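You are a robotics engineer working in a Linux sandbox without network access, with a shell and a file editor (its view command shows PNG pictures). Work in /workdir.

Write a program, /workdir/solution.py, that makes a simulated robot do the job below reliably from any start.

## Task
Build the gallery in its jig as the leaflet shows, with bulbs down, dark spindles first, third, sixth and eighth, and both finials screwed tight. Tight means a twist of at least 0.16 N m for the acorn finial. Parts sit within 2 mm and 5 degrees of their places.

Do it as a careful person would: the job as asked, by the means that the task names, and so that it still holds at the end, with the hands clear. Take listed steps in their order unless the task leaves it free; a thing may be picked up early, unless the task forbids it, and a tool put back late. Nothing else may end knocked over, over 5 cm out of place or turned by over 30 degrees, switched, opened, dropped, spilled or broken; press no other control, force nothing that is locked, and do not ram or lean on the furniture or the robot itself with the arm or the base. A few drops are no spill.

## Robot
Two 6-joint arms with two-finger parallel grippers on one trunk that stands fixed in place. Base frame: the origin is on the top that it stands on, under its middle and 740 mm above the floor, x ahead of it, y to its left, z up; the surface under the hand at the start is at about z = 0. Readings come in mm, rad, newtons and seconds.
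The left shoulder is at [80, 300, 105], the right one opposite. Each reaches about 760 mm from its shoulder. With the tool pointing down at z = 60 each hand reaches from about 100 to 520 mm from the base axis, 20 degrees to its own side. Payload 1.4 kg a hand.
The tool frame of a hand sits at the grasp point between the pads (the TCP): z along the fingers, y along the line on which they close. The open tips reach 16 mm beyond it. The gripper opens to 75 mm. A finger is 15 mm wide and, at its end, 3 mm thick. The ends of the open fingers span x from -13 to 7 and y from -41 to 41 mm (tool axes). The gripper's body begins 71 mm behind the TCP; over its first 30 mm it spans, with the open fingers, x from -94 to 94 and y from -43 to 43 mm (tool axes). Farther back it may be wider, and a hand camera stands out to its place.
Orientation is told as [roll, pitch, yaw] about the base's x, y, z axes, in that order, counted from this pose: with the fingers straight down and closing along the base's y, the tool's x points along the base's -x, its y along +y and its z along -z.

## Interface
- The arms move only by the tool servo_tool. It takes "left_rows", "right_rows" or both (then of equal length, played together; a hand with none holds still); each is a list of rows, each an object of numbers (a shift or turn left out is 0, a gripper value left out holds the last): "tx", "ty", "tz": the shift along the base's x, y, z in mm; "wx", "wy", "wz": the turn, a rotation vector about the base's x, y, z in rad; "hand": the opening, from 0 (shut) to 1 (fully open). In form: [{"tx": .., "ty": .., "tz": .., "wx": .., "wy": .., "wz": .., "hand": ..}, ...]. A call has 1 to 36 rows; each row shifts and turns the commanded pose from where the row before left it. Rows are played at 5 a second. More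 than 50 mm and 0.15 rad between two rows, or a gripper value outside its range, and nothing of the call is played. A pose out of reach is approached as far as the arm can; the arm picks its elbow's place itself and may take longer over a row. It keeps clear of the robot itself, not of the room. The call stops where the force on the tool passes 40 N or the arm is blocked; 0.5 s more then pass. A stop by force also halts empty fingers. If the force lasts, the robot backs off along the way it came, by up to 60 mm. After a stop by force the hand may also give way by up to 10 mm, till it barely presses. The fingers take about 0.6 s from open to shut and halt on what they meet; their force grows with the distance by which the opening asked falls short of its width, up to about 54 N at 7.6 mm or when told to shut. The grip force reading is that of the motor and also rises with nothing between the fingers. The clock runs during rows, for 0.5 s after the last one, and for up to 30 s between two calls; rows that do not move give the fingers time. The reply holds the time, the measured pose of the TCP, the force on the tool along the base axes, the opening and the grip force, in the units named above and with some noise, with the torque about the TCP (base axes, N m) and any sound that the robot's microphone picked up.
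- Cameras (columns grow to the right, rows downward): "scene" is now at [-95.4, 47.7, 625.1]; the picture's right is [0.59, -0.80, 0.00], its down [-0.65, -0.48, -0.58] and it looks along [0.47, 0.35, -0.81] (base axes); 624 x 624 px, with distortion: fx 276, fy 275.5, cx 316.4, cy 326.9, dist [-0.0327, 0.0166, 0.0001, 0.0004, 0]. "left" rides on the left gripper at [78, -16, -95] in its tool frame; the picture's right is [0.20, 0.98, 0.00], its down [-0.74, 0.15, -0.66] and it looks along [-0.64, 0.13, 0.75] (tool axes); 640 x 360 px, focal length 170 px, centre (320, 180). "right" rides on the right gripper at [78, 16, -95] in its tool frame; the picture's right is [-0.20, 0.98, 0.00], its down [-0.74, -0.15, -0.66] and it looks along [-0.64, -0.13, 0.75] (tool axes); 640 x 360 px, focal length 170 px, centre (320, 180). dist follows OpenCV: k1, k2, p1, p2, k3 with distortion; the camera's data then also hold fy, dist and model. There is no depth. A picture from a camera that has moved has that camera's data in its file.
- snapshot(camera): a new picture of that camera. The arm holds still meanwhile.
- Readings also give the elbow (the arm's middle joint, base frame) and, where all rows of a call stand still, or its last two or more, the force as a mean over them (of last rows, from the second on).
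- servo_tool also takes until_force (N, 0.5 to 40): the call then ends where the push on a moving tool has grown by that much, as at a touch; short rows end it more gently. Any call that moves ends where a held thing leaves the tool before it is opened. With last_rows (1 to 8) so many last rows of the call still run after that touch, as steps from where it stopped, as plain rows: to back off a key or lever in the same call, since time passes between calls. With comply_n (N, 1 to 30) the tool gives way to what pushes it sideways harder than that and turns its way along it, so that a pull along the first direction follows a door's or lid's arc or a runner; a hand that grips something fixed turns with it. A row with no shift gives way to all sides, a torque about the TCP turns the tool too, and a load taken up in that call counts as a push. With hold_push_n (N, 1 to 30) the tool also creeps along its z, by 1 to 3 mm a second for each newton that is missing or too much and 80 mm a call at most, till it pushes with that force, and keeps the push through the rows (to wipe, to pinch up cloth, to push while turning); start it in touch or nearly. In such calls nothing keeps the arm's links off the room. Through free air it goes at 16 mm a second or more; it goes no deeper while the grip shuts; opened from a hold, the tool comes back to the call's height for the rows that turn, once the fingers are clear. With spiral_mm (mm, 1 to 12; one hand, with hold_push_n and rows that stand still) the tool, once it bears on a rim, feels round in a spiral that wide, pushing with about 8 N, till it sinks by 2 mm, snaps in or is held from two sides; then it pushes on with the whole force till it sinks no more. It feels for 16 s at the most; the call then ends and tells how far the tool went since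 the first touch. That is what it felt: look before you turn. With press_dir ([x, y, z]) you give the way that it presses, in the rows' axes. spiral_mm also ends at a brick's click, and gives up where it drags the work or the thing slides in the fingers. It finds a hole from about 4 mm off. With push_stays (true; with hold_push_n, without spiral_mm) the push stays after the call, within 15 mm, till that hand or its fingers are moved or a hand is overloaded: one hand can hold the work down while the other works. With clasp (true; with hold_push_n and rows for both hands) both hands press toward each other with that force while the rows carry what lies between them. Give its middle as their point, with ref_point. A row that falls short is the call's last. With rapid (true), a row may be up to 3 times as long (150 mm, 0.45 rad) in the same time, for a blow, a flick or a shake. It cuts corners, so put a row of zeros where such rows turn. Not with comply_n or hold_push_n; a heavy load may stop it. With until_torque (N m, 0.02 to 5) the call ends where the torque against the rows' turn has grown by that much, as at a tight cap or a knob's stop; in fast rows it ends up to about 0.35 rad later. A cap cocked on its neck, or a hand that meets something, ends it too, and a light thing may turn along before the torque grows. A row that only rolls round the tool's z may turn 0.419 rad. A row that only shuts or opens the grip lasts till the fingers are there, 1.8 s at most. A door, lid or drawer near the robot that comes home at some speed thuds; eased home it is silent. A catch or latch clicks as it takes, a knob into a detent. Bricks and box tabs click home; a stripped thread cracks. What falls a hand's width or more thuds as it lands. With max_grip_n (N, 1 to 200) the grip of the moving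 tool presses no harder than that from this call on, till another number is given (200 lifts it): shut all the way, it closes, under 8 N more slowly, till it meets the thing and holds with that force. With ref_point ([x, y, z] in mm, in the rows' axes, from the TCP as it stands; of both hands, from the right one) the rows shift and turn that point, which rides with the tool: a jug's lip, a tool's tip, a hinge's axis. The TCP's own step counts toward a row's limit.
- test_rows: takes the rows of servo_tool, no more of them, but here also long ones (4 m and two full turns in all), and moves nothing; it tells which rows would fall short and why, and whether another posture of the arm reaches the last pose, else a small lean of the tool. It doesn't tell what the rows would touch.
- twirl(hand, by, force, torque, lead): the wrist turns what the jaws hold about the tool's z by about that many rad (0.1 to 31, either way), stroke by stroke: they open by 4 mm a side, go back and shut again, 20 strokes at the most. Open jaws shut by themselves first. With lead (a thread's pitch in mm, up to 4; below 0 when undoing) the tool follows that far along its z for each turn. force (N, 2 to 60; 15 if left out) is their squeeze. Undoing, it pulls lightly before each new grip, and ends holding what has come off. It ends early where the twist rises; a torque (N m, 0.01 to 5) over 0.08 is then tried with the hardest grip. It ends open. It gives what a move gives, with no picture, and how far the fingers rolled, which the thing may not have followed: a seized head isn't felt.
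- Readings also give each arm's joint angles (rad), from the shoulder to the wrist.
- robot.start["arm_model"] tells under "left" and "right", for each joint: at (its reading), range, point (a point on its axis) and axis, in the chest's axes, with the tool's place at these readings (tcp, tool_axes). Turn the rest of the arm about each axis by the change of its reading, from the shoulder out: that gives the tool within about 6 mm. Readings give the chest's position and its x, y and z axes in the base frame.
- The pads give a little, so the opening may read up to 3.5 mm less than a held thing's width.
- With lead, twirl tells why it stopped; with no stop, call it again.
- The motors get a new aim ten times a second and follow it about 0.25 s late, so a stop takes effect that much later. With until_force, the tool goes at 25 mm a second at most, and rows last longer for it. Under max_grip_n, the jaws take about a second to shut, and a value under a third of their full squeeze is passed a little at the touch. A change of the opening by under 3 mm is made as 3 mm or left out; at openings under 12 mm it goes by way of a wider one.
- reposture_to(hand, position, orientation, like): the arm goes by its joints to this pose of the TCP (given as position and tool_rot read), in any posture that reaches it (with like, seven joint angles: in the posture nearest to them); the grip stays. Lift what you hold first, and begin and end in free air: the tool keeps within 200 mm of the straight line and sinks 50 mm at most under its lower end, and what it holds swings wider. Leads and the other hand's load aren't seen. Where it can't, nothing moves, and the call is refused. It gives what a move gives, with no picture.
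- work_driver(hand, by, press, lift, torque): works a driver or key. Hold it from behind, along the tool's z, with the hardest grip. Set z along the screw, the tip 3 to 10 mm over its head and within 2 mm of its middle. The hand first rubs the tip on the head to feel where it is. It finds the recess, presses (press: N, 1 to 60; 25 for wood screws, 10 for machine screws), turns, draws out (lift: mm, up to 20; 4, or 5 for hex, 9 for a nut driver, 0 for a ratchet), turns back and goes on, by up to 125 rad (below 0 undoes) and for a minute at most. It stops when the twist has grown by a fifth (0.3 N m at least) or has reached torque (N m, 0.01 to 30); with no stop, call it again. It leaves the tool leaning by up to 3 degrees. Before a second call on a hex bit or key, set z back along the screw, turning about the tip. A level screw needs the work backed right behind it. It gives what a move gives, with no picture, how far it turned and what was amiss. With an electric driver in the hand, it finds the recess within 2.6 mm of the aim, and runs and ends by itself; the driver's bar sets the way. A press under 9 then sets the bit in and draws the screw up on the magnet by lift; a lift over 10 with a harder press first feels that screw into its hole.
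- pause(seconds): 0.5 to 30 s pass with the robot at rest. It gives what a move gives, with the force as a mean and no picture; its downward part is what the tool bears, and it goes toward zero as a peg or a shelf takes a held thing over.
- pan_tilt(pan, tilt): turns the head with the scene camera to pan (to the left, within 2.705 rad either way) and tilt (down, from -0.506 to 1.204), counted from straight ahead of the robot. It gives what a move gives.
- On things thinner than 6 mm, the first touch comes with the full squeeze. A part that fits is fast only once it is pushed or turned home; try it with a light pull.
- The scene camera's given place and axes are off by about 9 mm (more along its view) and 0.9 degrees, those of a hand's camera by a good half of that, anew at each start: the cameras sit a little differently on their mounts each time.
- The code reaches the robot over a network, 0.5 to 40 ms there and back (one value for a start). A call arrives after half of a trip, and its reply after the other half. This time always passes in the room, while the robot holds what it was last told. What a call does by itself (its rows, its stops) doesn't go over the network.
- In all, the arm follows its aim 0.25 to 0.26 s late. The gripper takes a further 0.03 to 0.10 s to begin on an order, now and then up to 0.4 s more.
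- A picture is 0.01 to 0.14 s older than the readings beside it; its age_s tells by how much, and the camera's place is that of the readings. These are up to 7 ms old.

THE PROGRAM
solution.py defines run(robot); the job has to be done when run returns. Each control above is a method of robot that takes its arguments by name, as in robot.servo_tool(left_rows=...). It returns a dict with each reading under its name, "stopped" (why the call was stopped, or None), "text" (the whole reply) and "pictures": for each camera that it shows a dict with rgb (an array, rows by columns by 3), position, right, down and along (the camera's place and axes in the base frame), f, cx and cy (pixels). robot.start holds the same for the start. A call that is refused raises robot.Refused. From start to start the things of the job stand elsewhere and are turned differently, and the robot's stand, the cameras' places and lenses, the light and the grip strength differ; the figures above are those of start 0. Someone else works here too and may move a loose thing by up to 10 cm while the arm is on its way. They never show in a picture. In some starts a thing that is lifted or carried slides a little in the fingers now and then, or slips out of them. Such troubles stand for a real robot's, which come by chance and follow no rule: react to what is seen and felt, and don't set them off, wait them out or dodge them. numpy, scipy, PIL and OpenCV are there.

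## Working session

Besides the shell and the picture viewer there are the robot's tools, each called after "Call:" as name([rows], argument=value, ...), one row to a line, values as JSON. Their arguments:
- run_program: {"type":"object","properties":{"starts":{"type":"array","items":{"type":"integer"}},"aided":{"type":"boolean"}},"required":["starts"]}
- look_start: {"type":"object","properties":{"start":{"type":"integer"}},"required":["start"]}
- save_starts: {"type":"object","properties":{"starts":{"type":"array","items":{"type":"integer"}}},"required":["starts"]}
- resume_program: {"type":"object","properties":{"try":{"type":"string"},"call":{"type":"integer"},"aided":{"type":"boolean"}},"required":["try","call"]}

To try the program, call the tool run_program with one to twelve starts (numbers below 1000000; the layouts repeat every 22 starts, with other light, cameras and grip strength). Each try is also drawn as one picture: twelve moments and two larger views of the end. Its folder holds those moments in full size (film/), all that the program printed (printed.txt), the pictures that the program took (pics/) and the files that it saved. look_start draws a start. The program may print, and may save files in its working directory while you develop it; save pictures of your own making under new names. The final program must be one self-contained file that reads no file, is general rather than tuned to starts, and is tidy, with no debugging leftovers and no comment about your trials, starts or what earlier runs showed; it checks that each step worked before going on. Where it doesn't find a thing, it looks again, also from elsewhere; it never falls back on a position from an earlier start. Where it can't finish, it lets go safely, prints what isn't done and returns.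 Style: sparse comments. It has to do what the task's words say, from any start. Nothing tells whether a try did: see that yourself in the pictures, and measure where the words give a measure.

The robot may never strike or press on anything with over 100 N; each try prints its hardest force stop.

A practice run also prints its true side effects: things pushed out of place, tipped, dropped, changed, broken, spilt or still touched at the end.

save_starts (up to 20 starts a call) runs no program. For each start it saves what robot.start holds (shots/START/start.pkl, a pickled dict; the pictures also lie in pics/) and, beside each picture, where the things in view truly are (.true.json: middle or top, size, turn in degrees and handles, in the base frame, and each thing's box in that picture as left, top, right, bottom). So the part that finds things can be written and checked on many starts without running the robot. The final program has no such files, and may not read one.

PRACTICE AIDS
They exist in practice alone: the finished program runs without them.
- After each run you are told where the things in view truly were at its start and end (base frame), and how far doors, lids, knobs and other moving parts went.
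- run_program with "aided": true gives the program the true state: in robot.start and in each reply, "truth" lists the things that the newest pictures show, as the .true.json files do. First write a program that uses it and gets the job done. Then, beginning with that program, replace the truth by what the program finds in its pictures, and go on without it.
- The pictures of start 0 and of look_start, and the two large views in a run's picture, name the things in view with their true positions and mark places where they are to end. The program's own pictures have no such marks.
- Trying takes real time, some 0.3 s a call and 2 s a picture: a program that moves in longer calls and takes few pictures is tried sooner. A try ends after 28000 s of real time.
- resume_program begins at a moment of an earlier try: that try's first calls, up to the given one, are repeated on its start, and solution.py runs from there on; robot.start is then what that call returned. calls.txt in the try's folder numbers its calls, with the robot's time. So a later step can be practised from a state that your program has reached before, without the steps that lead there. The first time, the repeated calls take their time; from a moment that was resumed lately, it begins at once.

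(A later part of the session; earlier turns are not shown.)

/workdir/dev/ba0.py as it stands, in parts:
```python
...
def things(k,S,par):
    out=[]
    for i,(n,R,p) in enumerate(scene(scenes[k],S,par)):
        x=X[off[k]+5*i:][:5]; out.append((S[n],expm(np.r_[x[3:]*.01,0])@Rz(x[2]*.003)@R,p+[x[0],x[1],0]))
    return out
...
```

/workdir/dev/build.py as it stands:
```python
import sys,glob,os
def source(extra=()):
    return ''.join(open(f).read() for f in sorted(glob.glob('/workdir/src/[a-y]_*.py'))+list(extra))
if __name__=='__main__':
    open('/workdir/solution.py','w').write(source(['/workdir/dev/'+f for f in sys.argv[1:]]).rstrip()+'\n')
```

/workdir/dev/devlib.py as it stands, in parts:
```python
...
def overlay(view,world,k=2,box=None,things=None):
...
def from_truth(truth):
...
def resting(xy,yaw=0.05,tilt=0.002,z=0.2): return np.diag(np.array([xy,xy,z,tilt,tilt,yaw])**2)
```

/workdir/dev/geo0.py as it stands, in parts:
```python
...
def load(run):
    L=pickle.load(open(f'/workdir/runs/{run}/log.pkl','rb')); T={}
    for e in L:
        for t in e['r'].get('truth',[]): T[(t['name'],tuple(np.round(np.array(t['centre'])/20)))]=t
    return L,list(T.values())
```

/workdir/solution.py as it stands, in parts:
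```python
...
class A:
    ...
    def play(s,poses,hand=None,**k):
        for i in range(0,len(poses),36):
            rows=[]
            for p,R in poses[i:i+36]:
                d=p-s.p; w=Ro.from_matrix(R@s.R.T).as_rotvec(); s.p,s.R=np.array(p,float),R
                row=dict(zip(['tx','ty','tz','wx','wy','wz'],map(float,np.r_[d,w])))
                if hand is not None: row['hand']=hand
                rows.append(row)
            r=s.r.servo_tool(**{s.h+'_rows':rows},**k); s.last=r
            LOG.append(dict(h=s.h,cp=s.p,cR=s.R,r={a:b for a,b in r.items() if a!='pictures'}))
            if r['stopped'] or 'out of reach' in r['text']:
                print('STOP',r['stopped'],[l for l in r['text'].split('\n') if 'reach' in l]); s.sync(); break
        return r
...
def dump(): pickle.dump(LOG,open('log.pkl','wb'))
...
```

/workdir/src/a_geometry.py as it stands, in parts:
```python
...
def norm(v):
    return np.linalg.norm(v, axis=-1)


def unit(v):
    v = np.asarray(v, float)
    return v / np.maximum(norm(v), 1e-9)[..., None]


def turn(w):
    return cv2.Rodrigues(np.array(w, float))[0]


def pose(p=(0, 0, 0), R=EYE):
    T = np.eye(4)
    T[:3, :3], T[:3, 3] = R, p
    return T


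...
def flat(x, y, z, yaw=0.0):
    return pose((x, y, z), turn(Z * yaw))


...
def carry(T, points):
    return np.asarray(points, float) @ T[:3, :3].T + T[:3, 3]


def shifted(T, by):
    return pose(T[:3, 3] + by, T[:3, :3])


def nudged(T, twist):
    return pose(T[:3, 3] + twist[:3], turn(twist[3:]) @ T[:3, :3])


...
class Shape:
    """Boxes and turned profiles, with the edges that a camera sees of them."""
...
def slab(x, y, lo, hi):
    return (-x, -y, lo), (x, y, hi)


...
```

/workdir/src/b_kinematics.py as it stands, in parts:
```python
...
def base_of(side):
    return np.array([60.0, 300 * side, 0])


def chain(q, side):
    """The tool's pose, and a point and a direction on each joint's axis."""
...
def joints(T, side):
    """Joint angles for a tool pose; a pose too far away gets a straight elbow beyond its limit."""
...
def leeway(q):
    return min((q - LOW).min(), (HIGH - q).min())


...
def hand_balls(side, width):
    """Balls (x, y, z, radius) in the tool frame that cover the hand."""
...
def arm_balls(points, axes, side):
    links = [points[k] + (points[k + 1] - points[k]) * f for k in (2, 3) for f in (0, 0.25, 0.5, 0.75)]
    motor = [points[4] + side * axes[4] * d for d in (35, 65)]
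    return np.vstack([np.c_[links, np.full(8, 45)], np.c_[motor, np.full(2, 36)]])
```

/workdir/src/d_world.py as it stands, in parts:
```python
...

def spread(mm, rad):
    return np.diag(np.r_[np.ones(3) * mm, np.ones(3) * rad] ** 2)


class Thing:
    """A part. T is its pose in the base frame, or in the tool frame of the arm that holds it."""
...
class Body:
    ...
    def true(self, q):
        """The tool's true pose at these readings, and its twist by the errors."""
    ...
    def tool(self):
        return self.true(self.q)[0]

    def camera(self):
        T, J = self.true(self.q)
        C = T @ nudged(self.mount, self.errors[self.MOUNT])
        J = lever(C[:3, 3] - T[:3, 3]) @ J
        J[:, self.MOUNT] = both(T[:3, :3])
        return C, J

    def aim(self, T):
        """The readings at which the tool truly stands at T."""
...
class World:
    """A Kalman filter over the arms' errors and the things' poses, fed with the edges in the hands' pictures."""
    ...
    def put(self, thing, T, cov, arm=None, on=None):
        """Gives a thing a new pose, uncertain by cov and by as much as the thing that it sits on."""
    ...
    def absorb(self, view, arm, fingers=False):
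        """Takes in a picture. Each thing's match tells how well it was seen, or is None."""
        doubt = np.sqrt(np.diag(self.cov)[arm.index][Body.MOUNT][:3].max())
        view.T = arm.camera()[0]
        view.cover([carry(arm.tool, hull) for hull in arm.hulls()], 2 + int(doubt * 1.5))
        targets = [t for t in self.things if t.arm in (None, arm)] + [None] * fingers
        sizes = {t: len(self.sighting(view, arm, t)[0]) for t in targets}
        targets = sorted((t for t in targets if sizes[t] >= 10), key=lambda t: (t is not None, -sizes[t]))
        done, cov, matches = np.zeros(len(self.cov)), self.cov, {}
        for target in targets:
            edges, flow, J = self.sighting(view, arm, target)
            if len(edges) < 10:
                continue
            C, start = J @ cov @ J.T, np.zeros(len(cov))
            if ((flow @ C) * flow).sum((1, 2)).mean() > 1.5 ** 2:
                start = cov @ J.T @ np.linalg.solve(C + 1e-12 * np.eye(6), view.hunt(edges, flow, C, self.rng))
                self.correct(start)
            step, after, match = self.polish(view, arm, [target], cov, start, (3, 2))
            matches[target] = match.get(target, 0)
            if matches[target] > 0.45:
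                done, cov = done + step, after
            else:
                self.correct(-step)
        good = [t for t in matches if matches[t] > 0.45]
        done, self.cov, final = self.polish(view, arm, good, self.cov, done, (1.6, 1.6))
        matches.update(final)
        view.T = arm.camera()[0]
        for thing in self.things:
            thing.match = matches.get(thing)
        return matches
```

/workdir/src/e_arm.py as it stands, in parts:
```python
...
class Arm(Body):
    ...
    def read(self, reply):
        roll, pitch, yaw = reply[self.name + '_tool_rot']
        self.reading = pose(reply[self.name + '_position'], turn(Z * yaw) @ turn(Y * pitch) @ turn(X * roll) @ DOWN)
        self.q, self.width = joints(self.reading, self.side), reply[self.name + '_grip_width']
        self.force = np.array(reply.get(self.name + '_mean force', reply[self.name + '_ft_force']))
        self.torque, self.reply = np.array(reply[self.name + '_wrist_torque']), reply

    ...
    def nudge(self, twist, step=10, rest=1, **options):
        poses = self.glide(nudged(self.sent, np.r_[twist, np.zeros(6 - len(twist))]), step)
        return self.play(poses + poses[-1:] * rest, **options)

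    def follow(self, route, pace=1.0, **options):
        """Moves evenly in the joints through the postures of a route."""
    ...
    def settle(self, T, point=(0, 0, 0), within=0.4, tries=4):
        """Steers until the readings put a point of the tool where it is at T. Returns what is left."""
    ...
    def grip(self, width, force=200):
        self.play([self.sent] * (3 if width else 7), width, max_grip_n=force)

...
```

View /tmp/m.png

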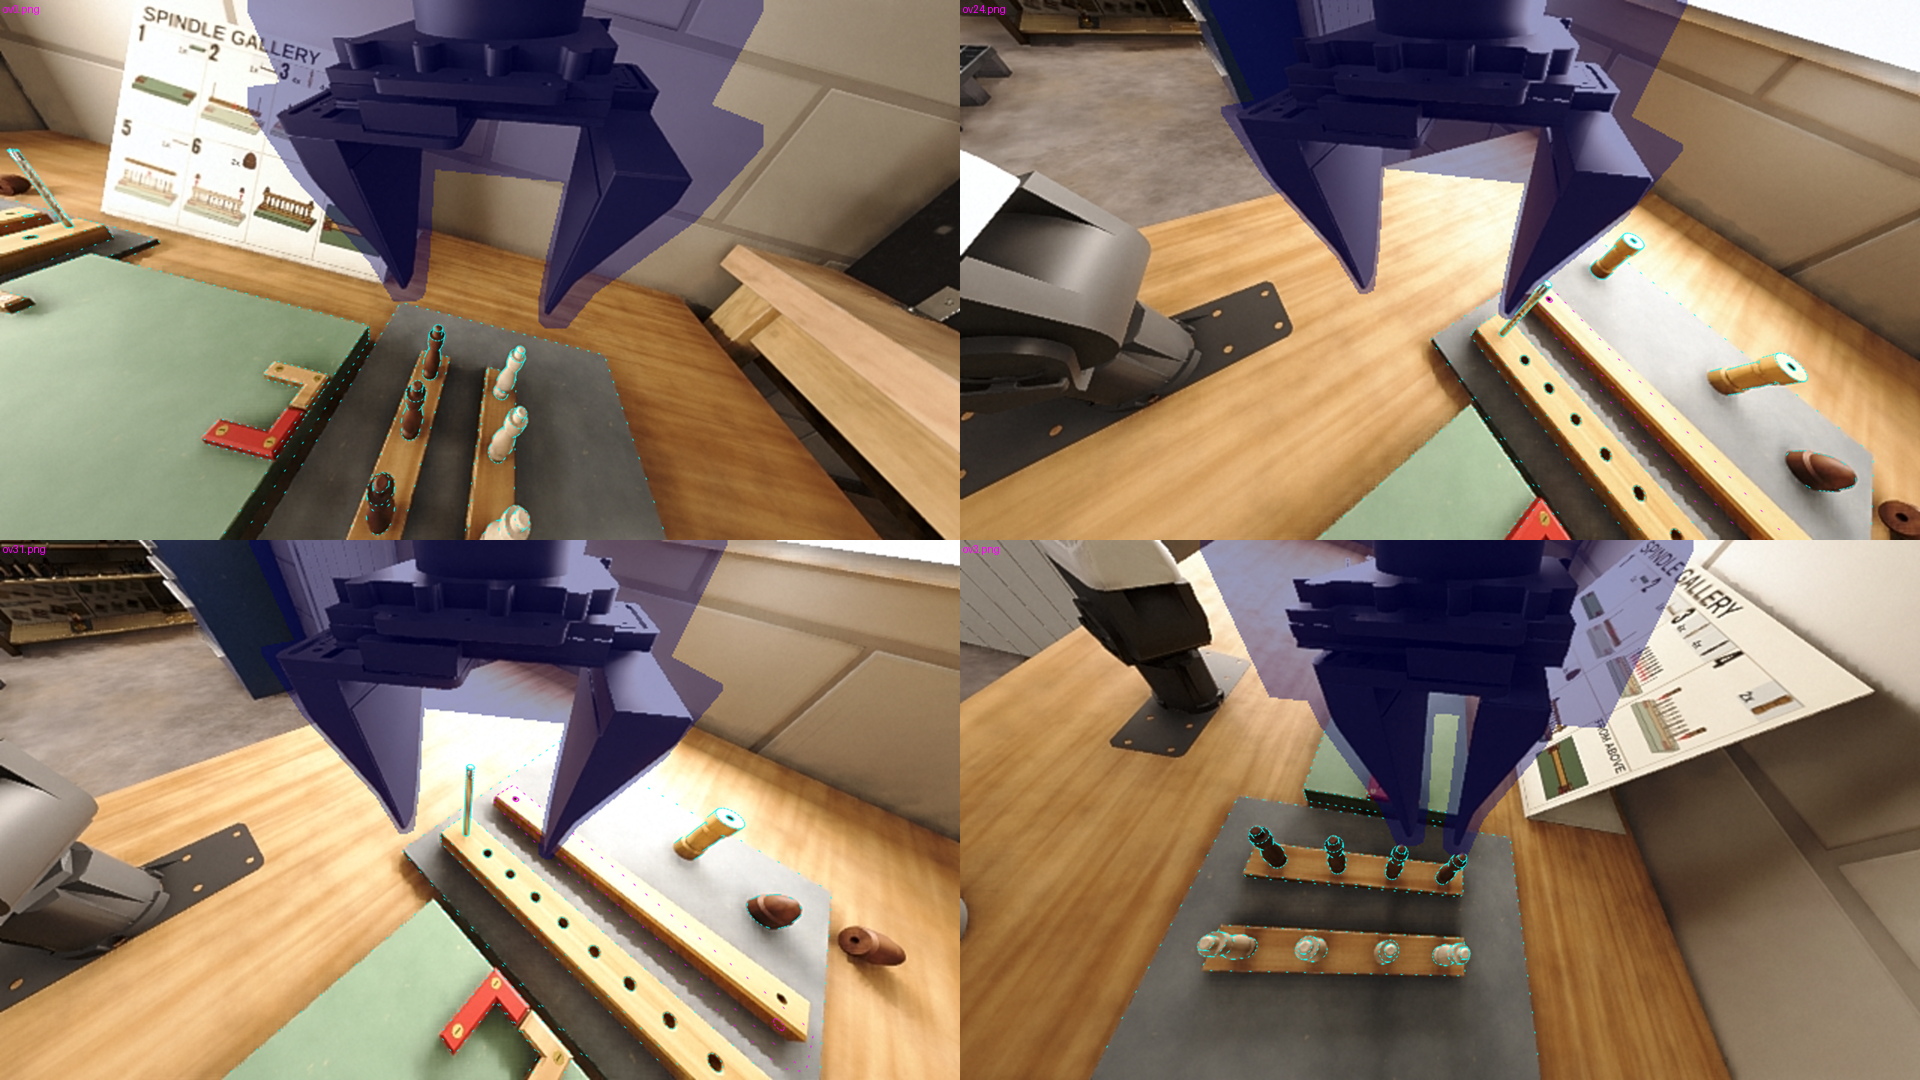

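```bash
cd /workdir; python - <<'EOF'
import json,glob
for st in range(22):
    T={}
    for k in (st,st+22):
      for f in glob.glob(f'shots/{k}/pics/*.true.json'):
        J=json.load(open(f))
        for t in (J if isinstance(J,list) else J['things']):
            if 'yaw' in t: T[(t['name'],round(t['centre'][0]/30),round(t['centre'][1]/30))]=t
    s=''
    for t in sorted(T.values(),key=lambda t:t['name']):
        n=t['name'].replace('gallery ','').replace('parts ','').replace('acorn ','').replace('end ','')
        if 'spindle' in n: continue
        s+=' %s(%d,%d,%d;%d%s)'%(n,*t['centre'],t['yaw'],' T%d'%t['tilt'] if t['tilt']>3 else '')
    sp=[t['centre'] for t in T.values() if 'spindle' in t['name']]
    print(st,s,len(sp),min(sp)[:2] if sp else '',max(sp)[:2] if sp else '')
EOF
```

```text
0  finial(353,769,25;81) finial(428,757,14;68 T90) post(130,781,39;89) post(185,735,39;-179) foot rail(235,550,62;0) jig(235,330,18;-90) leaflet(525,330,133;-90) top rail(301,618,17;-172) 8 [130.0, 80.0] [297.0, 8.0]
1  finial(381,683,25;93) finial(483,766,25;1) post(279,749,39;-148) post(346,820,11;1 T90) foot rail(335,550,62;0) jig(335,330,18;-90) leaflet(625,330,133;-90) top rail(294,627,17;4) 8 [235.0, 15.0] [400.0, 90.0]
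2  finial(584,519,12;-111 T109) post(176,456,30;-148) post(310,575,11;-171 T90) foot rail(385,300,62;0) jig(389,101,18;169) top rail(385,375,17;0) left board(385,395,5;-90) right board(375,-226,11;-90) 8 [275.0, -225.0] [441.0, -151.0]
3  finial(349,750,25;-46) finial(388,677,25;133) post(106,746,39;-26) post(205,762,39;-96) foot rail(235,550,62;0) jig(235,330,18;-90) leaflet(525,330,133;-90) top rail(235,625,17;0) 8 [147.0, 14.0] [313.0, 88.0]
4  finial(455,774,25;43) finial(464,688,25;-152) post(138,676,11;110 T90) post(361,670,39;121) foot rail(335,550,62;0) jig(335,330,18;-90) leaflet(627,344,133;-90) top rail(335,625,17;0) 8 [235.0, 15.0] [400.0, 90.0]
5  finial(300,747,25;164) finial(389,771,25;78) post(150,739,39;-36) post(213,781,39;15) foot rail(235,550,62;0) jig(235,330,18;-90) leaflet(532,303,133;-90) top rail(294,628,17;172) 8 [127.0, 81.0] [293.0, 9.0]
6  finial(528,743,14;-70 T90) finial(450,705,25;-180) post(218,734,39;-52) post(374,722,39;29) foot rail(335,550,62;0) jig(335,330,18;-90) leaflet(627,411,133;-89) top rail(335,625,17;0) 8 [235.0, 15.0] [400.0, 90.0]
7  finial(327,821,13;134 T110) finial(431,727,12;-95 T109) post(102,831,11;-171 T90) post(254,781,39;-116) foot rail(235,550,62;0) jig(235,330,18;-90) leaflet(515,356,133;-90) top rail(235,625,17;0) 8 [135.0, 15.0] [300.0, 90.0]
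8  finial(386,768,25;4) finial(488,745,25;-140) post(219,722,39;-121) post(439,786,39;58) foot rail(295,546,62;-172) jig(335,330,18;-90) leaflet(631,286,133;-90) top rail(335,625,17;0) 8 [235.0, 15.0] [400.0, 90.0]
9  finial(349,779,25;135) finial(350,705,25;-180) post(149,764,39;-47) post(247,680,39;5) foot rail(235,550,62;0) jig(235,330,18;-90) leaflet(525,343,133;-92) top rail(235,625,17;0) 8 [135.0, 15.0] [300.0, 90.0]
10  finial(417,730,25;-121) finial(488,749,25;-172) post(129,681,11;91 T90) post(292,755,39;-150) foot rail(335,550,62;0) jig(335,330,18;-90) leaflet(619,334,133;-91) top rail(335,625,17;0) 8 [235.0, 15.0] [400.0, 90.0]
11  finial(381,696,25;-54) finial(453,648,25;-85) post(187,736,39;29) post(350,642,39;-174) foot rail(318,516,62;0) jig(355,321,18;1) leaflet(630,303,133;-90) top rail(318,591,17;0) 8 [238.0, 13.0] [404.0, 85.0]
12  finial(401,538,25;-28) finial(484,482,25;90) post(249,571,39;53) post(330,553,39;100) foot rail(318,340,62;-2) jig(332,115,18;165) top rail(321,415,17;-2) right board(332,-214,11;-90) 8 [232.0, -214.0] [397.0, -140.0]
13  finial(439,734,25;87) finial(490,764,25;111) post(245,750,39;179) post(347,697,39;-173) foot rail(335,550,62;0) jig(335,330,18;-90) leaflet(625,330,133;-90) top rail(384,638,17;177) 8 [235.0, 15.0] [400.0, 90.0]
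14  finial(396,764,25;38) finial(490,724,25;14) post(174,711,39;82) post(491,787,39;-168) foot rail(335,550,62;0) jig(335,330,18;-90) leaflet(630,370,133;-89) top rail(335,625,17;0) 8 [235.0, 15.0] [400.0, 90.0]
15  finial(321,753,25;107) finial(351,672,25;-36) post(108,757,39;-57) post(255,779,39;115) foot rail(235,550,62;0) jig(235,330,18;-90) leaflet(522,406,133;-93) top rail(235,625,17;0) 8 [135.0, 15.0] [300.0, 90.0]
16  finial(414,761,20;-112 T26) finial(342,682,25;50) post(144,730,39;103) post(268,759,39;178) foot rail(235,550,62;0) jig(235,330,18;-90) leaflet(531,260,133;-90) top rail(235,625,17;0) 8 [137.0, 13.0] [303.0, 85.0]
17  finial(463,355,25;93) finial(496,425,25;160) post(210,523,39;-174) post(417,373,39;31) foot rail(353,299,62;1) jig(404,97,18;-1) top rail(417,538,17;-172) right board(388,-237,11;-87) 8 [284.0, -167.0] [453.0, -234.0]
18  finial(370,713,25;120) finial(359,771,25;45) post(117,659,39;43) post(432,603,11;84 T90) foot rail(235,550,62;0) jig(235,330,18;-90) leaflet(522,330,133;-90) top rail(282,747,17;-91) 8 [130.0, 75.0] [299.0, 9.0]
19  finial(352,691,25;-177) finial(381,745,25;27) post(139,788,39;-108) post(478,666,30;-27) foot rail(235,550,62;0) jig(235,330,18;-90) leaflet(517,387,133;-91) top rail(235,625,17;0) 8 [135.0, 15.0] [300.0, 90.0]
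20  finial(391,812,14;0 T90) finial(392,724,25;-143) post(24,743,30;-114) post(271,775,39;160) foot rail(235,550,62;0) jig(235,330,18;-90) leaflet(524,251,133;-91) top rail(235,625,17;0) 8 [130.0, 79.0] [297.0, 9.0]
21  finial(411,686,25;-107) finial(452,782,25;-101) post(203,697,39;126) post(355,776,39;34) foot rail(335,550,62;0) jig(335,330,18;-90) leaflet(625,342,133;-88) top rail(335,625,17;0) 8 [234.0, 14.0] [399.0, 87.0]
```

```bash
cd /workdir/src
python - <<'EOF'
s=open('d_world.py').read()
s=s.replace("""            if matches[target] > 0.45:
                done""","""            if matches[target] > (0.72 if start.any() else SEEN):
                good.append(target)
                done""").replace("        good = [t for t in matches if matches[t] > 0.45]\n","").replace("done, cov, matches = np.zeros(len(self.cov)), self.cov, {}","done, cov, matches, good = np.zeros(len(self.cov)), self.cov, {}, []")
s=s.replace("def spread(mm, rad):","SEEN = 0.6\n\n\ndef spread(mm, rad):")
open('d_world.py','w').write(s)
EOF
cat > f_planner.py <<'EOF'
# ---------------------------------------------------------------- planning

MAST = [(0, 0, 350, 22, 22, 350, 1), (0, 0, 15, 50, 50, 15, 1)]
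PEDESTALS = [(60, y, 70, 52, 52, 70, 1) for y in (-300, 300)] + [(60, y, 2, 38, 103, 3, 0) for y in (-300, 300)]


class Room:
    """The solids that a hand has to keep clear of."""

    def __init__(self, placed):
        rows = [(np.eye(4), solid) for solid in MAST + PEDESTALS]
        rows += [(T, solid) for shape, T in placed for solid in shape.solids]
        self.centre = np.array([carry(T, solid[:3]) for T, solid in rows])
        self.axes = np.array([T[:3, :3] for T, _ in rows])
        self.half = np.array([solid[3:6] for _, solid in rows], float)
        self.round = np.array([solid[6] > 0 for _, solid in rows])

    def distances(self, points, among=slice(None)):
        v = np.abs((points - self.centre[among, None]) @ self.axes[among])
        drums = self.round[among]
        v[drums, :, 0], v[drums, :, 1] = np.hypot(v[drums, :, 0], v[drums, :, 1]), -1e3
        v -= self.half[among, None]
        return norm(np.maximum(v, 0)) + np.minimum(v.max(2), 0)

    def clearance(self, balls):
        middle = balls[:, :3].mean(0)
        near = self.distances(middle[None])[:, 0] < norm(balls[:, :3] - middle).max() + 70
        least = (balls[:, 2] - balls[:, 3]).min()
        if near.any():
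            least = min(least, (self.distances(balls[:, :3], near) - balls[:, 3]).min())
        return min(least, 40)

    def hand_clearance(self, T, side, width):
        balls = hand_balls(side, round(width))
        return self.clearance(np.c_[carry(T, balls[:, :3]), balls[:, 3]])

    def arm_clearance(self, arm, q, width, load):
        """Of the hand, the forearm and the points of a load (tool frame) at these readings."""
        T = arm.true(q)[0]
        least = min(self.hand_clearance(T, arm.side, width), self.clearance(arm_balls(*chain(q, arm.side)[1:], arm.side)))
        return least if load is None else min(least, self.clearance(np.c_[carry(T, load), np.ones(len(load))]))


def raised(q, side, by, inward=0.0):
    """A posture with the hand higher up, leaning outward where the wrist can't keep it as it is."""
    T = chain(q, side)[0]
    out = unit((T[:3, 3] - base_of(side)) * [1, 1, 0])
    for back in (inward, inward + 50, inward + 100, inward + 150):
        up = joints(shifted(T, Z * by - out * back), side)
        if up[2] > 0.5:
            break
    return np.clip(up, LOW + 0.03, HIGH - 0.03)


def route(arm, room, goal, width, load):
    """Postures that lead to the goal with the most room to spare, or None."""
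    start, side = joints(arm.sent, arm.side), arm.side
    ends = [(chain(q, side)[0][:3, 3], room.arm_clearance(arm, q, width, load)) for q in (start, goal)]
    known = {}

    def spare(a, b):
        key = a.tobytes() + b.tobytes()
        if key not in known:
            known[key] = 0
            for f in np.linspace(0, 1, int(np.abs(b - a).max() / 0.04) + 3):
                q = a + (b - a) * f
                p = chain(q, side)[0][:3, 3]
                wanted = min([22] + [room_there - 1 + 0.3 * norm(p - end) for end, room_there in ends])
                known[key] = min(known[key], room.arm_clearance(arm, q, width, load) - wanted)
                if known[key] < -15:
                    break
        return known[key]

    lifts = [(0, 0), (30, 0), (65, 0), (110, 0), (160, 0), (160, 120), (230, 60), (230, 200)]
    ups = [[raised(q, side, *lift) if lift[0] else q for lift in lifts] for q in (start, goal)]
    best = (-12, None)
    for i, j in sorted(product(range(len(lifts)), repeat=2), key=lambda ij: sum(ij) + max(ij)):
        out = [ups[0][k] for k in sorted({0, min(i, 2), i})]
        way = out + [ups[1][k] for k in sorted({0, min(j, 2), j}, reverse=True)]
        least = min(spare(a, b) for a, b in zip(way, way[1:]))
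        if least > best[0]:
            best = (least, way[1:])
        if least >= 0:
            break
    return best[1]


EOF
cat > /workdir/dev/exp_base.py <<'EOF'
STATE='/workdir/dev/state/'
class Spy:
    def __init__(s,robot): s._r=robot; s.start=robot.start; s.Refused=robot.Refused; s.n=0; s.truth=robot.start.get('truth')
    def __getattr__(s,name):
        f=getattr(s._r,name)
        def call(**k):
            r=f(**k); s.n+=1
            if 'truth' in r: s.truth=r['truth']
            if r.get('stopped'): print('  [%d] stopped:'%s.n,r['stopped'])
            elif 'out of reach' in r['text']: print('  [%d] out of reach'%s.n)
            return r
        return call
class Lab:
    def __init__(s,robot,state=None):
        s.robot=Spy(robot); s.k=0
        if state:
            d=pickle.load(open(state,'rb')); s.world=w=World(); w.cov=d['cov']; s.arms=[]; s.robot.n=d['n']
            for o in d['owners']:
                if 'side' in o: x=Arm.__new__(Arm); x.__dict__.update(o); x.robot=s.robot; x.world=w; s.arms.append(x)
                else: x=Thing.__new__(Thing); x.__dict__.update(o); x.shape=SHAPES[x.kind]; w.things.append(x)
                w.owners.append(x)
            for x in w.things: x.arm=None if x.arm is None else s.arms[x.arm]
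            for a in s.arms: a.held=([t for t in w.things if t.arm is a]+[None])[0]
            s.extra=d['extra']
        else:
            s.world=World(); s.arms=[Arm(s.robot,s.world,n) for n in('left','right')]; s.extra={}
        s.a=s.arms[0]
    def save(s,name):
        O=[]
        for o in s.world.owners:
            d={k:v for k,v in o.__dict__.items() if k not in('robot','world','shape','held')}
            if d.get('arm') is not None: d['arm']=s.arms.index(d['arm'])
            O.append(d)
        pickle.dump(dict(cov=s.world.cov,owners=O,n=s.robot.n,extra=s.extra),open(name+'.pkl','wb')); print('CHECKPOINT',name,'call',s.robot.n)
    def get(s,kind): return [t for t in s.world.things if t.kind==kind]
    def room(s,*but):
        lf=s.extra['leaflet']
        return Room([(t.shape,t.T) for t in s.world.things if t.arm is None and t not in but]+[(Shape(boxes=[slab(210,96,0,265)]),lf)])
    def look(s,tag='',a=None,fingers=False,box=None,k=2):
        a=a or s.a; C0=a.camera()[0]; v=a.look(fingers); s.k+=1
        print('look %d %s [%d]'%(s.k,tag,s.robot.n),gap(C0,v.T)*[1,1,1,1e3,1e3,1e3],' '.join('%s%.0f'%(t.kind[:2],t.match*100) for t in s.world.things if t.match is not None))
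        cv2.imwrite('ov%03d.jpg'%s.k,overlay(v,s.world,k,box)[...,::-1]); cv2.imwrite('raw%03d.png'%s.k,v.rgb[::-1,::-1,::-1]); return v
    def travel(s,T,width=None,a=None):
        a=a or s.a; q=a.aim(T); assert leeway(q)>0,('reach',q)
        load=None if a.held is None else carry(a.held.T,a.held.shape.cloud)
        t0=time.time(); r=route(a,s.room(),q,max(width or 0,a.width),load); assert r is not None,'no route'
        ok=a.follow(r,width=width); print('travel',len(r),'%.2fs'%(time.time()-t0),ok,gap(a.tool,T)*[1,1,1,1e3,1e3,1e3])
    def best(s,T,G,width,lifts,but=(),turns=24,a=None):
        a=a or s.a; room=s.room(*but); out=[]
        for k in range(turns):
            H=T@flat(0,0,0,2*np.pi*k/turns)@G; qs=[a.aim(shifted(H,Z*z)) for z in lifts]; lw=min(leeway(q) for q in qs)
            if lw<.02: continue
            c=min(room.hand_clearance(shifted(H,Z*z),a.side,width) for z in lifts)
            out.append((.3*abs(qs[0][5])+abs(qs[0][4]-np.pi/2)+.1/(lw+.05)+6/max(c,.1),k,c,lw,H))
        out.sort(key=lambda o:o[0]); print('best',[np.round(o[:4],2) for o in out[:2]]); return out[0][4]
    def say(s,tag,T=None,a=None):
        a=a or s.a; print('  ',tag,'tool',a.tool[:3,3],'' if T is None else 'miss %s'%(gap(T,a.tool)*[1,1,1,1e3,1e3,1e3]),'lag',gap(a.sent,a.reading)[:3],'F',a.force,'M',a.torque,'w',a.width,a.reply[a.name+'_grasp_force'])
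    def tell(s,word):
        for t in s.robot.truth or []:
            if word in t['name']: print('   truth',t['name'],t['centre'],t.get('yaw'),t.get('tilt'))
    def pick(s,t,G,width,hover,turns=24,force=200,lift=20,gapw=12,a=None):
        a=a or s.a; H=s.best(t.T,G,width+gapw,(0,hover/2,hover),turns=turns,a=a); G=inv(t.T)@H
        s.travel(shifted(H,Z*hover),width+gapw,a); s.look('hover',a); H=t.T@G
        a.settle(shifted(H,Z*hover),within=1); a.go(shifted(H,Z*3),step=15); print('settle',a.settle(H)); s.look('at',a); H=t.T@G; print('settle',a.settle(H)); s.say('before grip',H,a)
        a.grip(0,force); s.say('gripped',H,a)
        T=inv(a.tool)@t.T; ideal=inv(G); d=gap(ideal,T); print('   in hand vs ideal',d*[1,1,1,1e3,1e3,1e3])
        T=nudged(ideal,d*[1,0,1,0,1,0]); s.world.put(t,T,np.diag(np.array([.7,.4,.6,.01,.012,.01])**2),arm=a); a.held=t
        a.go(shifted(H,Z*lift),step=10); s.say('lifted',shifted(H,Z*lift),a); T0=t.T; s.look('lifted',a); print('   in hand moved',gap(T0,t.T)*[1,1,1,1e3,1e3,1e3])
    def release(s,t,T,width,cov,on=None,a=None):
        a=a or s.a; a.grip(width); s.world.put(t,T,cov,on=on); a.held=None
def hold(height,tilt,pad=(0,0,10)):
    R=turn(Y*-tilt)@DOWN
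    return pose(Z*height-R@np.array(pad,float),R)
def stance(side,az,r,z,tilt,roll=0.):
    return pose(base_of(side)+turn(Z*az)@X*r+Z*z,turn(Z*az)@turn(Y*-tilt)@turn(Z*roll)@DOWN)
def survey(L):
    a=L.a; w=L.world; seen=set()
    def add():
        for t in L.robot.truth:
            if 'leaflet' in t['name']: L.extra['leaflet']=flat(*t['centre'][:2],0,np.radians(t['yaw']))
        for k,T,n in from_truth(L.robot.truth):
            key=(n,round(T[0,3]/5),round(T[1,3]/5))
            if key in seen: continue
            seen.add(key); big=k in('jig','board','stand','foot rail','top rail')
            w.add(k,T,resting(4,.02 if big else 1e-4,.001 if big else .01)).label=n
    add(); a.follow([joints(stance(1,0,280,210,.35),1)])
    for az,roll,wd in ((0,0,75),(-.5,0,50),(-.9,-.8,30),(-.6,1.,75),(0,1.4,40),(.5,-1,60),(.9,0,75),(1.2,1,75)):
        a.follow([joints(stance(1,az,280,210,.35,roll),1)],width=wd); L.look('survey',fingers=True); add()
EOF
cat > /workdir/dev/exp1.py <<'EOF'
def run(robot):
    print(os.path.exists('/workdir/dev/exp1.py'),os.getcwd())
    L=Lab(robot); a=L.a; survey(L); L.save('c0')
    foot,jig=L.get('foot rail')[0],L.get('jig')[0]
    L.pick(foot,hold(9,0),36,28,turns=2,gapw=16,lift=25); L.tell('foot')
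    goal=lambda: jig.T@flat(0,0,JIG_TOP)
    H=L.best(goal(),inv(foot.T),50,(0,16),turns=2); S=inv(goal())@H@foot.T; tgt=lambda z:shifted(goal()@S,Z*z)@inv(foot.T)
    L.travel(tgt(22)); L.look('over'); a.go(tgt(12)); print(a.settle(tgt(12),within=.3)); L.say('hover',tgt(12)); L.look('over2'); print(a.settle(tgt(12),within=.3)); L.say('hover',tgt(12)); L.tell('foot'); L.save('c1')
    for k in range(9):
        a.nudge(-2*Z); L.say('down',tgt(0))
    L.look('down'); L.tell('foot')
    L.release(foot,goal()@S,50,resting(.6,.005),on=jig); L.say('open'); a.go(shifted(a.tool,Z*40),step=15); L.look('left'); L.tell('foot'); print(gap(goal()@S,foot.T)); L.save('c2')
    sp=[t for t in L.get('spindle') if 'dark' in t.label][1]
    L.pick(sp,hold(61,0),14,32,gapw=14,lift=22); L.tell('dark')
    goal=lambda: foot.T@flat(HOLES[0],0,FOOT_HIGH-TENON)
    H=L.best(goal(),inv(sp.T),22,(0,16)); S=inv(goal())@H@sp.T; tgt=lambda z:shifted(goal()@S,Z*z)@inv(sp.T)
    L.travel(tgt(24)); L.look('over'); a.go(tgt(12)); print(a.settle(tgt(12),sp.T[:3,3],within=.25)); L.say('hover',tgt(12)); L.look('over2'); print(a.settle(tgt(12),sp.T[:3,3],within=.25)); L.say('hover',tgt(12)); print(gap(goal()@S,sp.place)); L.save('c3')
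    for k in range(9):
        a.nudge(-2*Z); L.say('down',tgt(0))
    L.look('down'); L.tell('dark')
    L.release(sp,goal()@S,24,resting(.4,1e-4,.02),on=foot); L.say('open'); a.go(shifted(a.tool,Z*40),step=15); L.look('left'); L.tell('dark'); print(gap(goal()@S,sp.T)); L.save('c4')
EOF
cd /workdir; python dev/build.py devlib.py exp_base.py exp1.py; python -c "exec(open('solution.py').read())"
```

```text
(no output)
```

Call:
run_program(starts=[13], aided=true)

```text
start 13: the program ran to its end; ended at 114 s after 96 calls; force stops 0; side effects: none; picture: runs/007_start13/film.png
truly, at the start (base frame, mm): gallery jig middle [335.0, 330.0, 18.0], turned -90.0 degrees; gallery foot rail middle [335.0, 550.0, 62.0], turned 0.0 degrees; gallery top rail middle [384.0, 638.0, 17.0], turned 177.0 degrees; end post middle [245.0, 750.0, 39.0], turned 179.0 degrees; end post middle [347.0, 697.0, 39.0], turned -173.0 degrees; dark spindle middle [235.0, 90.0, 51.0], turned -90.0 degrees; dark spindle middle [290.0, 90.0, 51.0], turned -90.0 degrees; dark spindle middle [345.0, 90.0, 51.0], turned -90.0 degrees; dark spindle middle [400.0, 90.0, 51.0], turned -90.0 degrees; pale spindle middle [235.0, 15.0, 51.0], turned -90.0 degrees; pale spindle middle [290.0, 15.0, 51.0], turned -90.0 degrees; pale spindle middle [345.0, 15.0, 51.0], turned -90.0 degrees; pale spindle middle [400.0, 15.0, 51.0], turned -90.0 degrees; acorn finial middle [439.0, 734.0, 25.0], turned 87.0 degrees; acorn finial middle [490.0, 764.0, 25.0], turned 111.0 degrees; gallery leaflet middle [625.0, 330.0, 133.0], turned -90.0 degrees
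truly, at the end (base frame, mm): gallery jig middle [335.0, 330.0, 18.0], turned -90.0 degrees; gallery foot rail middle [335.0, 330.0, 79.0], turned 90.0 degrees; gallery top rail middle [384.0, 638.0, 17.0], turned 177.0 degrees; end post middle [245.0, 750.0, 39.0], turned 179.0 degrees; end post middle [347.0, 697.0, 39.0], turned -173.0 degrees; dark spindle middle [235.0, 90.0, 51.0], turned -90.0 degrees; dark spindle middle [335.0, 232.0, 76.0], turned 30.0 degrees; dark spindle middle [345.0, 90.0, 51.0], turned -90.0 degrees; dark spindle middle [400.0, 90.0, 51.0], turned -90.0 degrees; pale spindle middle [235.0, 15.0, 51.0], turned -90.0 degrees; pale spindle middle [290.0, 15.0, 51.0], turned -90.0 degrees; pale spindle middle [345.0, 15.0, 51.0], turned -90.0 degrees; pale spindle middle [400.0, 15.0, 51.0], turned -90.0 degrees; acorn finial middle [439.0, 734.0, 25.0], turned 87.0 degrees; right gallery parts board middle [335.0, 15.0, 11.0], turned -90.0 degrees; gallery leaflet middle [625.0, 330.0, 133.0], turned -90.0 degrees
[-0.74 -0.58 -1.51] F [ 2.3 -1.2  1. ] M [0.02 0.01 0.06] w 12.5 50.8
look 20 over2 [79] [ 0.26 -0.   -0.31  0.08  0.68  0.93] ji95 fo91 sp99 st86
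0.7756519421137749
   hover tool [319.87 233.27 121.36] miss [-0.54 -0.06  0.02  1.78  3.31 -4.89] lag [-1.26 -0.1  -0.6 ] F [ 3.9 -0.2  1.5] M [-0.01 -0.01  0.04] w 12.5 51.4
[-0.77  0.07 12.02  0.    0.   -0.  ]
CHECKPOINT c3 call 83
   down tool [319.98 232.31 120.43] miss [-0.42 -1.02 11.09  1.28  1.38 -7.84] lag [-1.16 -1.1   0.5 ] F [2.  0.5 1.3] M [-0.02  0.02 -0.01] w 12.5 50.9
   down tool [319.6  232.01 117.87] miss [-0.81 -1.32  8.53  1.8   3.28 -7.79] lag [-1.56 -1.4  -0.1 ] F [1.5 0.8 0.8] M [-0.03  0.03  0.  ] w 12.5 50.8
   down tool [319.61 232.38 115.98] miss [-0.8  -0.95  6.64  1.71  3.28 -6.73] lag [-1.56 -1.   -0.  ] F [1.6 0.  0.5] M [-0.03  0.03  0.  ] w 12.5 50.8
   down tool [320.21 232.74 114.46] miss [-0.2  -0.59  5.12  1.11  1.36 -5.68] lag [-0.96 -0.6   0.5 ] F [ 2.1 -0.3  2.1] M [-0.01  0.05  0.01] w 12.5 51.5
   down tool [319.82 232.17 112.67] miss [-0.58 -1.16  3.34  1.08  1.32 -7.63] lag [-1.36 -1.2   0.7 ] F [1.3 0.4 1.3] M [-0.02  0.02  0.  ] w 12.5 51.1
   down tool [319.64 231.6  110.25] miss [-0.77 -1.73  0.92  2.67 -1.19 -7.73] lag [-1.56 -1.8   0.3 ] F [1.9 1.  1.5] M [-0.02  0.01  0.02] w 12.5 51.1
   down tool [319.75 231.58 108.17] miss [-0.66 -1.75 -1.17  2.62 -1.23 -7.68] lag [-1.46 -1.8   0.2 ] F [2.8 0.8 3.8] M [ 0.06  0.09 -0.06] w 12.5 51.4
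   down tool [319.84 232.43 108.09] miss [-0.57 -0.9  -1.25  2.47 -1.24 -5.63] lag [-1.36 -0.9   2.1 ] F [ 3.  -0.2  4.8] M [ 0.06  0.12 -0.03] w 12.5 50.8
   down tool [319.65 232.19 107.64] miss [-0.76 -1.14 -1.7  -4.72 -4.64 -5.18] lag [-1.56 -1.1   3.7 ] F [ 2.4  0.2 11.1] M [ 0.18  0.15 -0.01] w 12.5 51.3
look 21 down [93] [ 0.6   1.    0.49  1.8  -2.47  2.47] ji93 fo76 sp96 st86
   truth dark spindle [235.0, 90.0, 51.0] -90.0 0
   truth dark spindle [334.0, 232.0, 76.0] 30.0 0
   truth dark spindle [345.0, 90.0, 51.0] -90.0 0
   truth dark spindle [400.0, 90.0, 51.0] -90.0 0
   open tool [319.73 234.34 106.24]  lag [-1.96  0.2   1.6 ] F [ 0.26 -0.08  2.86] M [0.01 0.07 0.04] w 24.4 0.0
look 22 left [96] [ 0.26  0.05 -0.04 -0.69  1.2   0.13] ji94 fo88 to100 sp92 st78
   truth dark spindle [235.0, 90.0, 51.0] -90.0 0
   truth dark spindle [335.0, 232.0, 76.0] 30.0 0
   truth dark spindle [345.0, 90.0, 51.0] -90.0 0
   truth dark spindle [400.0, 90.0, 51.0] -90.0 0
[ 0.09 -0.3  -0.03  0.   -0.    0.  ]
CHECKPOINT c4 call 96
```

```bash
cd /workdir; cat runs/007_start13/printed.txt | cut -c1-220; ls runs/007_start13 | head -70 | tr '\n' ' '
```

```text
True /workdir/runs/007_start13
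look 1 survey [3] [ 12.01   0.84  -3.79  13.6   51.59 -14.1 ] ji97 fo91 to85 po85 sp85 sp81 sp92 sp85 fi92 fi100
look 2 survey [5] [-2.31  3.69  0.41 14.18 -9.07 -3.91] ji96 fo71 sp95 sp93 sp61 sp68 sp90 sp89 sp85 sp85
look 3 survey [7] [-0.16  2.36 -1.09 11.42  3.51 -0.01] sp84 sp84 sp90 sp93 sp98 sp97 sp91 sp94 st97
look 4 survey [9] [-1.74  7.92 -2.26  9.34  2.79 -1.06] ji89 fo90 to74 po89 po93 sp90 sp87 sp85 sp95 sp98 sp92 sp94 fi90 fi100 st96
look 5 survey [11] [ -1.65   0.27   0.24 -13.59   5.29   2.53] ji96 fo98 to100 po100 fi100
look 6 survey [13] [ -1.19  -4.18  -1.75 -12.77 -10.27   0.01] ji91 fo91 to85 po82 sp91 sp91 sp92 sp93 sp92 sp94 fi100 fi95 st94
look 7 survey [15] [  0.02  -2.1   -0.54 -10.54  -3.81   0.77] ji87 fo95 to95 po100 po96 fi81 fi93 bo90
look 8 survey [17] [  0.33  -0.94  -1.17 -13.7   -2.7    0.51] fo93 to92 po92 po77 fi100 fi92 bo81
CHECKPOINT c0 call 17
best [array([2.65, 0.  , 2.68, 0.41])]
travel 2 2.39s True [ 0.74 -2.56 -2.79 -8.99  5.42 -9.35]
look 9 hover [19] [ 3.9  -0.34 -0.07 -4.3  -5.47  1.37] ji87 fo93 to66 po77 fi97 bo80
settle 0.9720421574657137
look 10 at [27] [ 0.77  0.27  0.06 -2.04 -1.22 -0.89] ji80 fo80 to64 po78 fi88 bo88
settle 0.3828700523295555
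   before grip tool [320.77 553.33  28.06] miss [-0.13  0.24  0.27 -3.83 -2.61 -1.54] lag [ 0.09 -0.72 -0.85] F [ 0.7 -0.1 -1.7] M [0.03 0.02 0.07] w 51.7 0.0
   gripped tool [321.34 553.45  28.05] miss [ 0.44  0.36  0.26 -3.77 -2.54 -1.52] lag [ 0.69 -0.62 -0.85] F [-2.54 -2.45 -0.16] M [0.04 0.05 0.02] w 35.6 50.6
   in hand vs ideal [ 0.49 -0.29  0.26 -3.77  2.54 -1.52]
   lifted tool [321.49 553.46  49.35] miss [ 0.59  0.37 -3.44 -3.19 -1.03 -3.03] lag [ 0.76  0.1  -3.3 ] F [ 0.5 -0.3 -3.3] M [0.1  0.02 0.07] w 35.6 51.5
look 11 lifted [31] [ 0.74 -0.17 -0.67 -1.4  -2.    0.15] ji88 fo88 to67 po75 fi88 fi91 bo82
   in hand moved [ 0.35  0.33  0.46 -3.26 -5.58 -5.76]
   truth gallery foot rail [336.0, 550.0, 83.0] 0.0 0
best [array([2.36, 1.  , 3.34, 0.52]), array([2.43, 0.  , 3.34, 0.52])]
travel 3 4.66s True [ 1.34 -1.86  0.03 -5.38 -4.24  4.83]
look 12 over [33] [ 0.22  0.61  0.37  2.09 -2.7   3.14] ji94 fo87 bo100
0.8740521101585359
   hover tool [321.9  332.91  58.13] miss [ 0.43 -0.63  0.43 -2.51 -3.94  3.43] lag [-0.86  0.22 -1.22] F [ 2.   0.2 -2.1] M [ 0.03 -0.05 -0.04] w 35.6 51.0
look 13 over2 [39] [ 0.19 -0.01 -0.04 -0.58  1.33  0.32] ji90 fo89 bo100
0.6599289563997854
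   hover tool [321.15 334.02  57.95] miss [-0.27  0.49  0.35 -0.73  1.92  2.3 ] lag [-1.26  0.34 -0.52] F [-2.2 -1.1 -3. ] M [ 0.   -0.04 -0.01] w 35.6 50.6
   truth gallery foot rail [335.0, 330.0, 91.0] 90.0 1
CHECKPOINT c1 call 43
   down tool [321.27 334.36  56.93] miss [-0.15  0.82 11.33 -2.99  4.46  3.37] lag [-1.06  0.74  0.28] F [ 0.2 -0.8 -0.6] M [0.03 0.01 0.  ] w 35.6 51.0
   down tool [321.41 334.64  55.04] miss [-0.01  1.11  9.44 -3.05  4.37  3.34] lag [-0.96  1.04  0.38] F [ 0.3 -0.7 -0.7] M [0.01 0.03 0.04] w 35.6 51.2
   down tool [320.82 334.24  53.17] miss [-0.6   0.71  7.57 -3.02  6.35  3.28] lag [-1.56  0.64  0.48] F [ 1.8 -1.4  1.3] M [0.29 0.07 0.01] w 35.6 50.4
   down tool [320.95 334.61  51.52] miss [-0.47  1.08  5.92 -5.12  9.29  4.34] lag [-1.46  1.04  0.78] F [ 0.5 -3.   2. ] M [0.34 0.09 0.07] w 35.6 51.0
   down tool [320.38 334.57  48.61] miss [-1.04  1.04  3.01 -8.18  8.21  5.51] lag [-2.06  1.04 -0.12] F [-1.3 -1.  -1.3] M [-0.04  0.    0.01] w 35.6 50.8
   down tool [320.71 333.59  46.91] miss [ -0.71   0.06   1.3  -13.18   7.14   3.81] lag [-1.76  0.04  0.18] F [1.6 0.5 1.4] M [-0.23  0.12  0.06] w 35.6 50.7
   down tool [320.82 332.91  45.7 ] miss [ -0.6   -0.62   0.1  -14.1    7.13   2.84] lag [-1.66 -0.66  0.98] F [-0.3  1.6  2. ] M [-0.27  0.08 -0.05] w 35.6 51.3
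   down tool [320.92 332.72  45.1 ] miss [ -0.5   -0.81  -0.51 -14.06   7.14   2.81] lag [-1.56 -0.86  2.38] F [ 3.1  2.3 10.2] M [ 0.09  0.28 -0.06] w 35.6 50.6
   down tool [320.81 332.34  44.78] miss [ -0.61  -1.2   -0.82 -13.09   6.15   0.74] lag [-1.66 -1.26  4.08] F [ 1.9  3.7 14.5] M [-0.07  0.41 -0.1 ] w 35.6 50.6
look 14 down [53] [ 0.25  0.23  1.04 -1.03 -2.37  1.2 ] ji92 fo61
   truth gallery foot rail [335.0, 330.0, 79.0] 90.0 0
   open tool [321.49 332.47  42.37]  lag [-1.46 -1.06  0.78] F [-0.29  1.    4.49] M [-0.03  0.09  0.  ] w 49.7 0.0
look 15 left [56] [-0.04  0.03  0.15 -0.39 -2.    1.34] ji87 fo94
   truth gallery foot rail [335.0, 330.0, 79.0] 90.0 0
[-0.08 -0.28  0.13 -0.    0.   -0.  ]
CHECKPOINT c2 call 56
best [array([1.25, 3.  , 6.47, 0.28]), array([1.31, 4.  , 6.47, 0.28])]
travel 3 3.09s True [ 1.1   0.67  0.86 -2.57 -9.15 -4.97]
look 16 hover [58] [ 0.49  0.85  0.65  2.85 -6.46 -2.7 ] ji77 fo82 sp83 sp77 sp100 sp98 sp89 sp94 sp97 st94
settle 0.4854424014881623
look 17 at [64] [ 0.3   0.28  0.42  2.98 -2.96  0.09] ji85 fo82 sp85 sp75 sp89 sp92 sp99 sp94 st93
settle 1.1423960435578449
   before grip tool [276.03  93.27  83.51] miss [-0.42  0.86  0.63 -2.6  -5.64  3.32] lag [-0.32 -0.01 -0.02] F [ 2.  -0.6 -1.1] M [ 0.   -0.02 -0.02] w 27.8 0.0
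   gripped tool [276.12  93.26  83.84] miss [-0.32  0.85  0.95 -1.28 -4.09  2.35] lag [-0.22 -0.01  0.28] F [-0.91  0.85 -0.18] M [-0.02 -0.02  0.01] w 12.5 51.5
   in hand vs ideal [-0.55 -0.51  0.96  2.    3.81  2.31]
   lifted tool [276.2   92.21 104.85] miss [-0.24 -0.2  -0.03 -0.85 -2.6   1.7 ] lag [-0.12 -0.01  0.11] F [-2.8  2.3 -1.3] M [-0.01 -0.06  0.02] w 12.5 50.9
look 18 lifted [71] [ 0.72  0.7  -0.53 -0.1  -1.27  3.36] ji82 fo87 sp90 sp75 sp77 sp86 sp87 sp91 sp93 st94
   in hand moved [ 0.38 -0.42  0.18 -2.12  8.67  0.08]
   truth dark spindle [235.0, 90.0, 51.0] -90.0 0
   truth dark spindle [291.0, 90.0, 72.0] -90.0 1
   truth dark spindle [345.0, 90.0, 51.0] -90.0 0
   truth dark spindle [400.0, 90.0, 51.0] -90.0 0
best [array([ 1.09, 20.  , 17.33,  0.27]), array([ 1.11, 21.  , 20.96,  0.27])]
travel 4 8.76s True [-0.66  1.69 -2.38  3.08 -5.53  0.26]
look 19 over [73] [-0.14  0.43 -0.35  3.09 -3.4  -0.79] ji97 fo88 sp96 st91 bo100
0.8466425197823879
   hover tool [320.06 234.15 120.88] miss [-0.23  0.78 -0.43 -0.91 -1.12  1.64] lag [-0.74 -0.58 -1.51] F [ 2.3 -1.2  1. ] M [0.02 0.01 0.06] w 12.5 50.8
look 20 over2 [79] [ 0.26 -0.   -0.31  0.08  0.68  0.93] ji95 fo91 sp99 st86
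0.7756519421137749
   hover tool [319.87 233.27 121.36] miss [-0.54 -0.06  0.02  1.78  3.31 -4.89] lag [-1.26 -0.1  -0.6 ] F [ 3.9 -0.2  1.5] M [-0.01 -0.01  0.04] w 12.5 51.4
[-0.77  0.07 12.02  0.    0.   -0.  ]
CHECKPOINT c3 call 83
   down tool [319.98 232.31 120.43] miss [-0.42 -1.02 11.09  1.28  1.38 -7.84] lag [-1.16 -1.1   0.5 ] F [2.  0.5 1.3] M [-0.02  0.02 -0.01] w 12.5 50.9
   down tool [319.6  232.01 117.87] miss [-0.81 -1.32  8.53  1.8   3.28 -7.79] lag [-1.56 -1.4  -0.1 ] F [1.5 0.8 0.8] M [-0.03  0.03  0.  ] w 12.5 50.8
   down tool [319.61 232.38 115.98] miss [-0.8  -0.95  6.64  1.71  3.28 -6.73] lag [-1.56 -1.   -0.  ] F [1.6 0.  0.5] M [-0.03  0.03  0.  ] w 12.5 50.8
   down tool [320.21 232.74 114.46] miss [-0.2  -0.59  5.12  1.11  1.36 -5.68] lag [-0.96 -0.6   0.5 ] F [ 2.1 -0.3  2.1] M [-0.01  0.05  0.01] w 12.5 51.5
   down tool [319.82 232.17 112.67] miss [-0.58 -1.16  3.34  1.08  1.32 -7.63] lag [-1.36 -1.2   0.7 ] F [1.3 0.4 1.3] M [-0.02  0.02  0.  ] w 12.5 51.1
   down tool [319.64 231.6  110.25] miss [-0.77 -1.73  0.92  2.67 -1.19 -7.73] lag [-1.56 -1.8   0.3 ] F [1.9 1.  1.5] M [-0.02  0.01  0.02] w 12.5 51.1
   down tool [319.75 231.58 108.17] miss [-0.66 -1.75 -1.17  2.62 -1.23 -7.68] lag [-1.46 -1.8   0.2 ] F [2.8 0.8 3.8] M [ 0.06  0.09 -0.06] w 12.5 51.4
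   down tool [319.84 232.43 108.09] miss [-0.57 -0.9  -1.25  2.47 -1.24 -5.63] lag [-1.36 -0.9   2.1 ] F [ 3.  -0.2  4.8] M [ 0.06  0.12 -0.03] w 12.5 50.8
   down tool [319.65 232.19 107.64] miss [-0.76 -1.14 -1.7  -4.72 -4.64 -5.18] lag [-1.56 -1.1   3.7 ] F [ 2.4  0.2 11.1] M [ 0.18  0.15 -0.01] w 12.5 51.3
look 21 down [93] [ 0.6   1.    0.49  1.8  -2.47  2.47] ji93 fo76 sp96 st86
   truth dark spindle [235.0, 90.0, 51.0] -90.0 0
   truth dark spindle [334.0, 232.0, 76.0] 30.0 0
   truth dark spindle [345.0, 90.0, 51.0] -90.0 0
   truth dark spindle [400.0, 90.0, 51.0] -90.0 0
   open tool [319.73 234.34 106.24]  lag [-1.96  0.2   1.6 ] F [ 0.26 -0.08  2.86] M [0.01 0.07 0.04] w 24.4 0.0
look 22 left [96] [ 0.26  0.05 -0.04 -0.69  1.2   0.13] ji94 fo88 to100 sp92 st78
   truth dark spindle [235.0, 90.0, 51.0] -90.0 0
   truth dark spindle [335.0, 232.0, 76.0] 30.0 0
   truth dark spindle [345.0, 90.0, 51.0] -90.0 0
   truth dark spindle [400.0, 90.0, 51.0] -90.0 0
[ 0.09 -0.3  -0.03  0.   -0.    0.  ]
CHECKPOINT c4 call 96
c0.pkl c1.pkl c2.pkl c3.pkl c4.pkl calls.txt film film.png ov001.jpg ov002.jpg ov003.jpg ov004.jpg ov005.jpg ov006.jpg ov007.jpg ov008.jpg ov009.jpg ov010.jpg ov011.jpg ov012.jpg ov013.jpg ov014.jpg ov015.jpg ov016.jpg ov017.jpg ov018.jpg ov019.jpg ov020.jpg ov021.jpg ov022.jpg pics printed.txt raw001.png raw002.png raw003.png raw004.png raw005.png raw006.png raw007.png raw008.png raw009.png raw010.png raw011.png raw012.png raw013.png raw014.png raw015.png raw016.png raw017.png raw018.png raw019.png raw020.png raw021.png raw022.png solution.py 
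```

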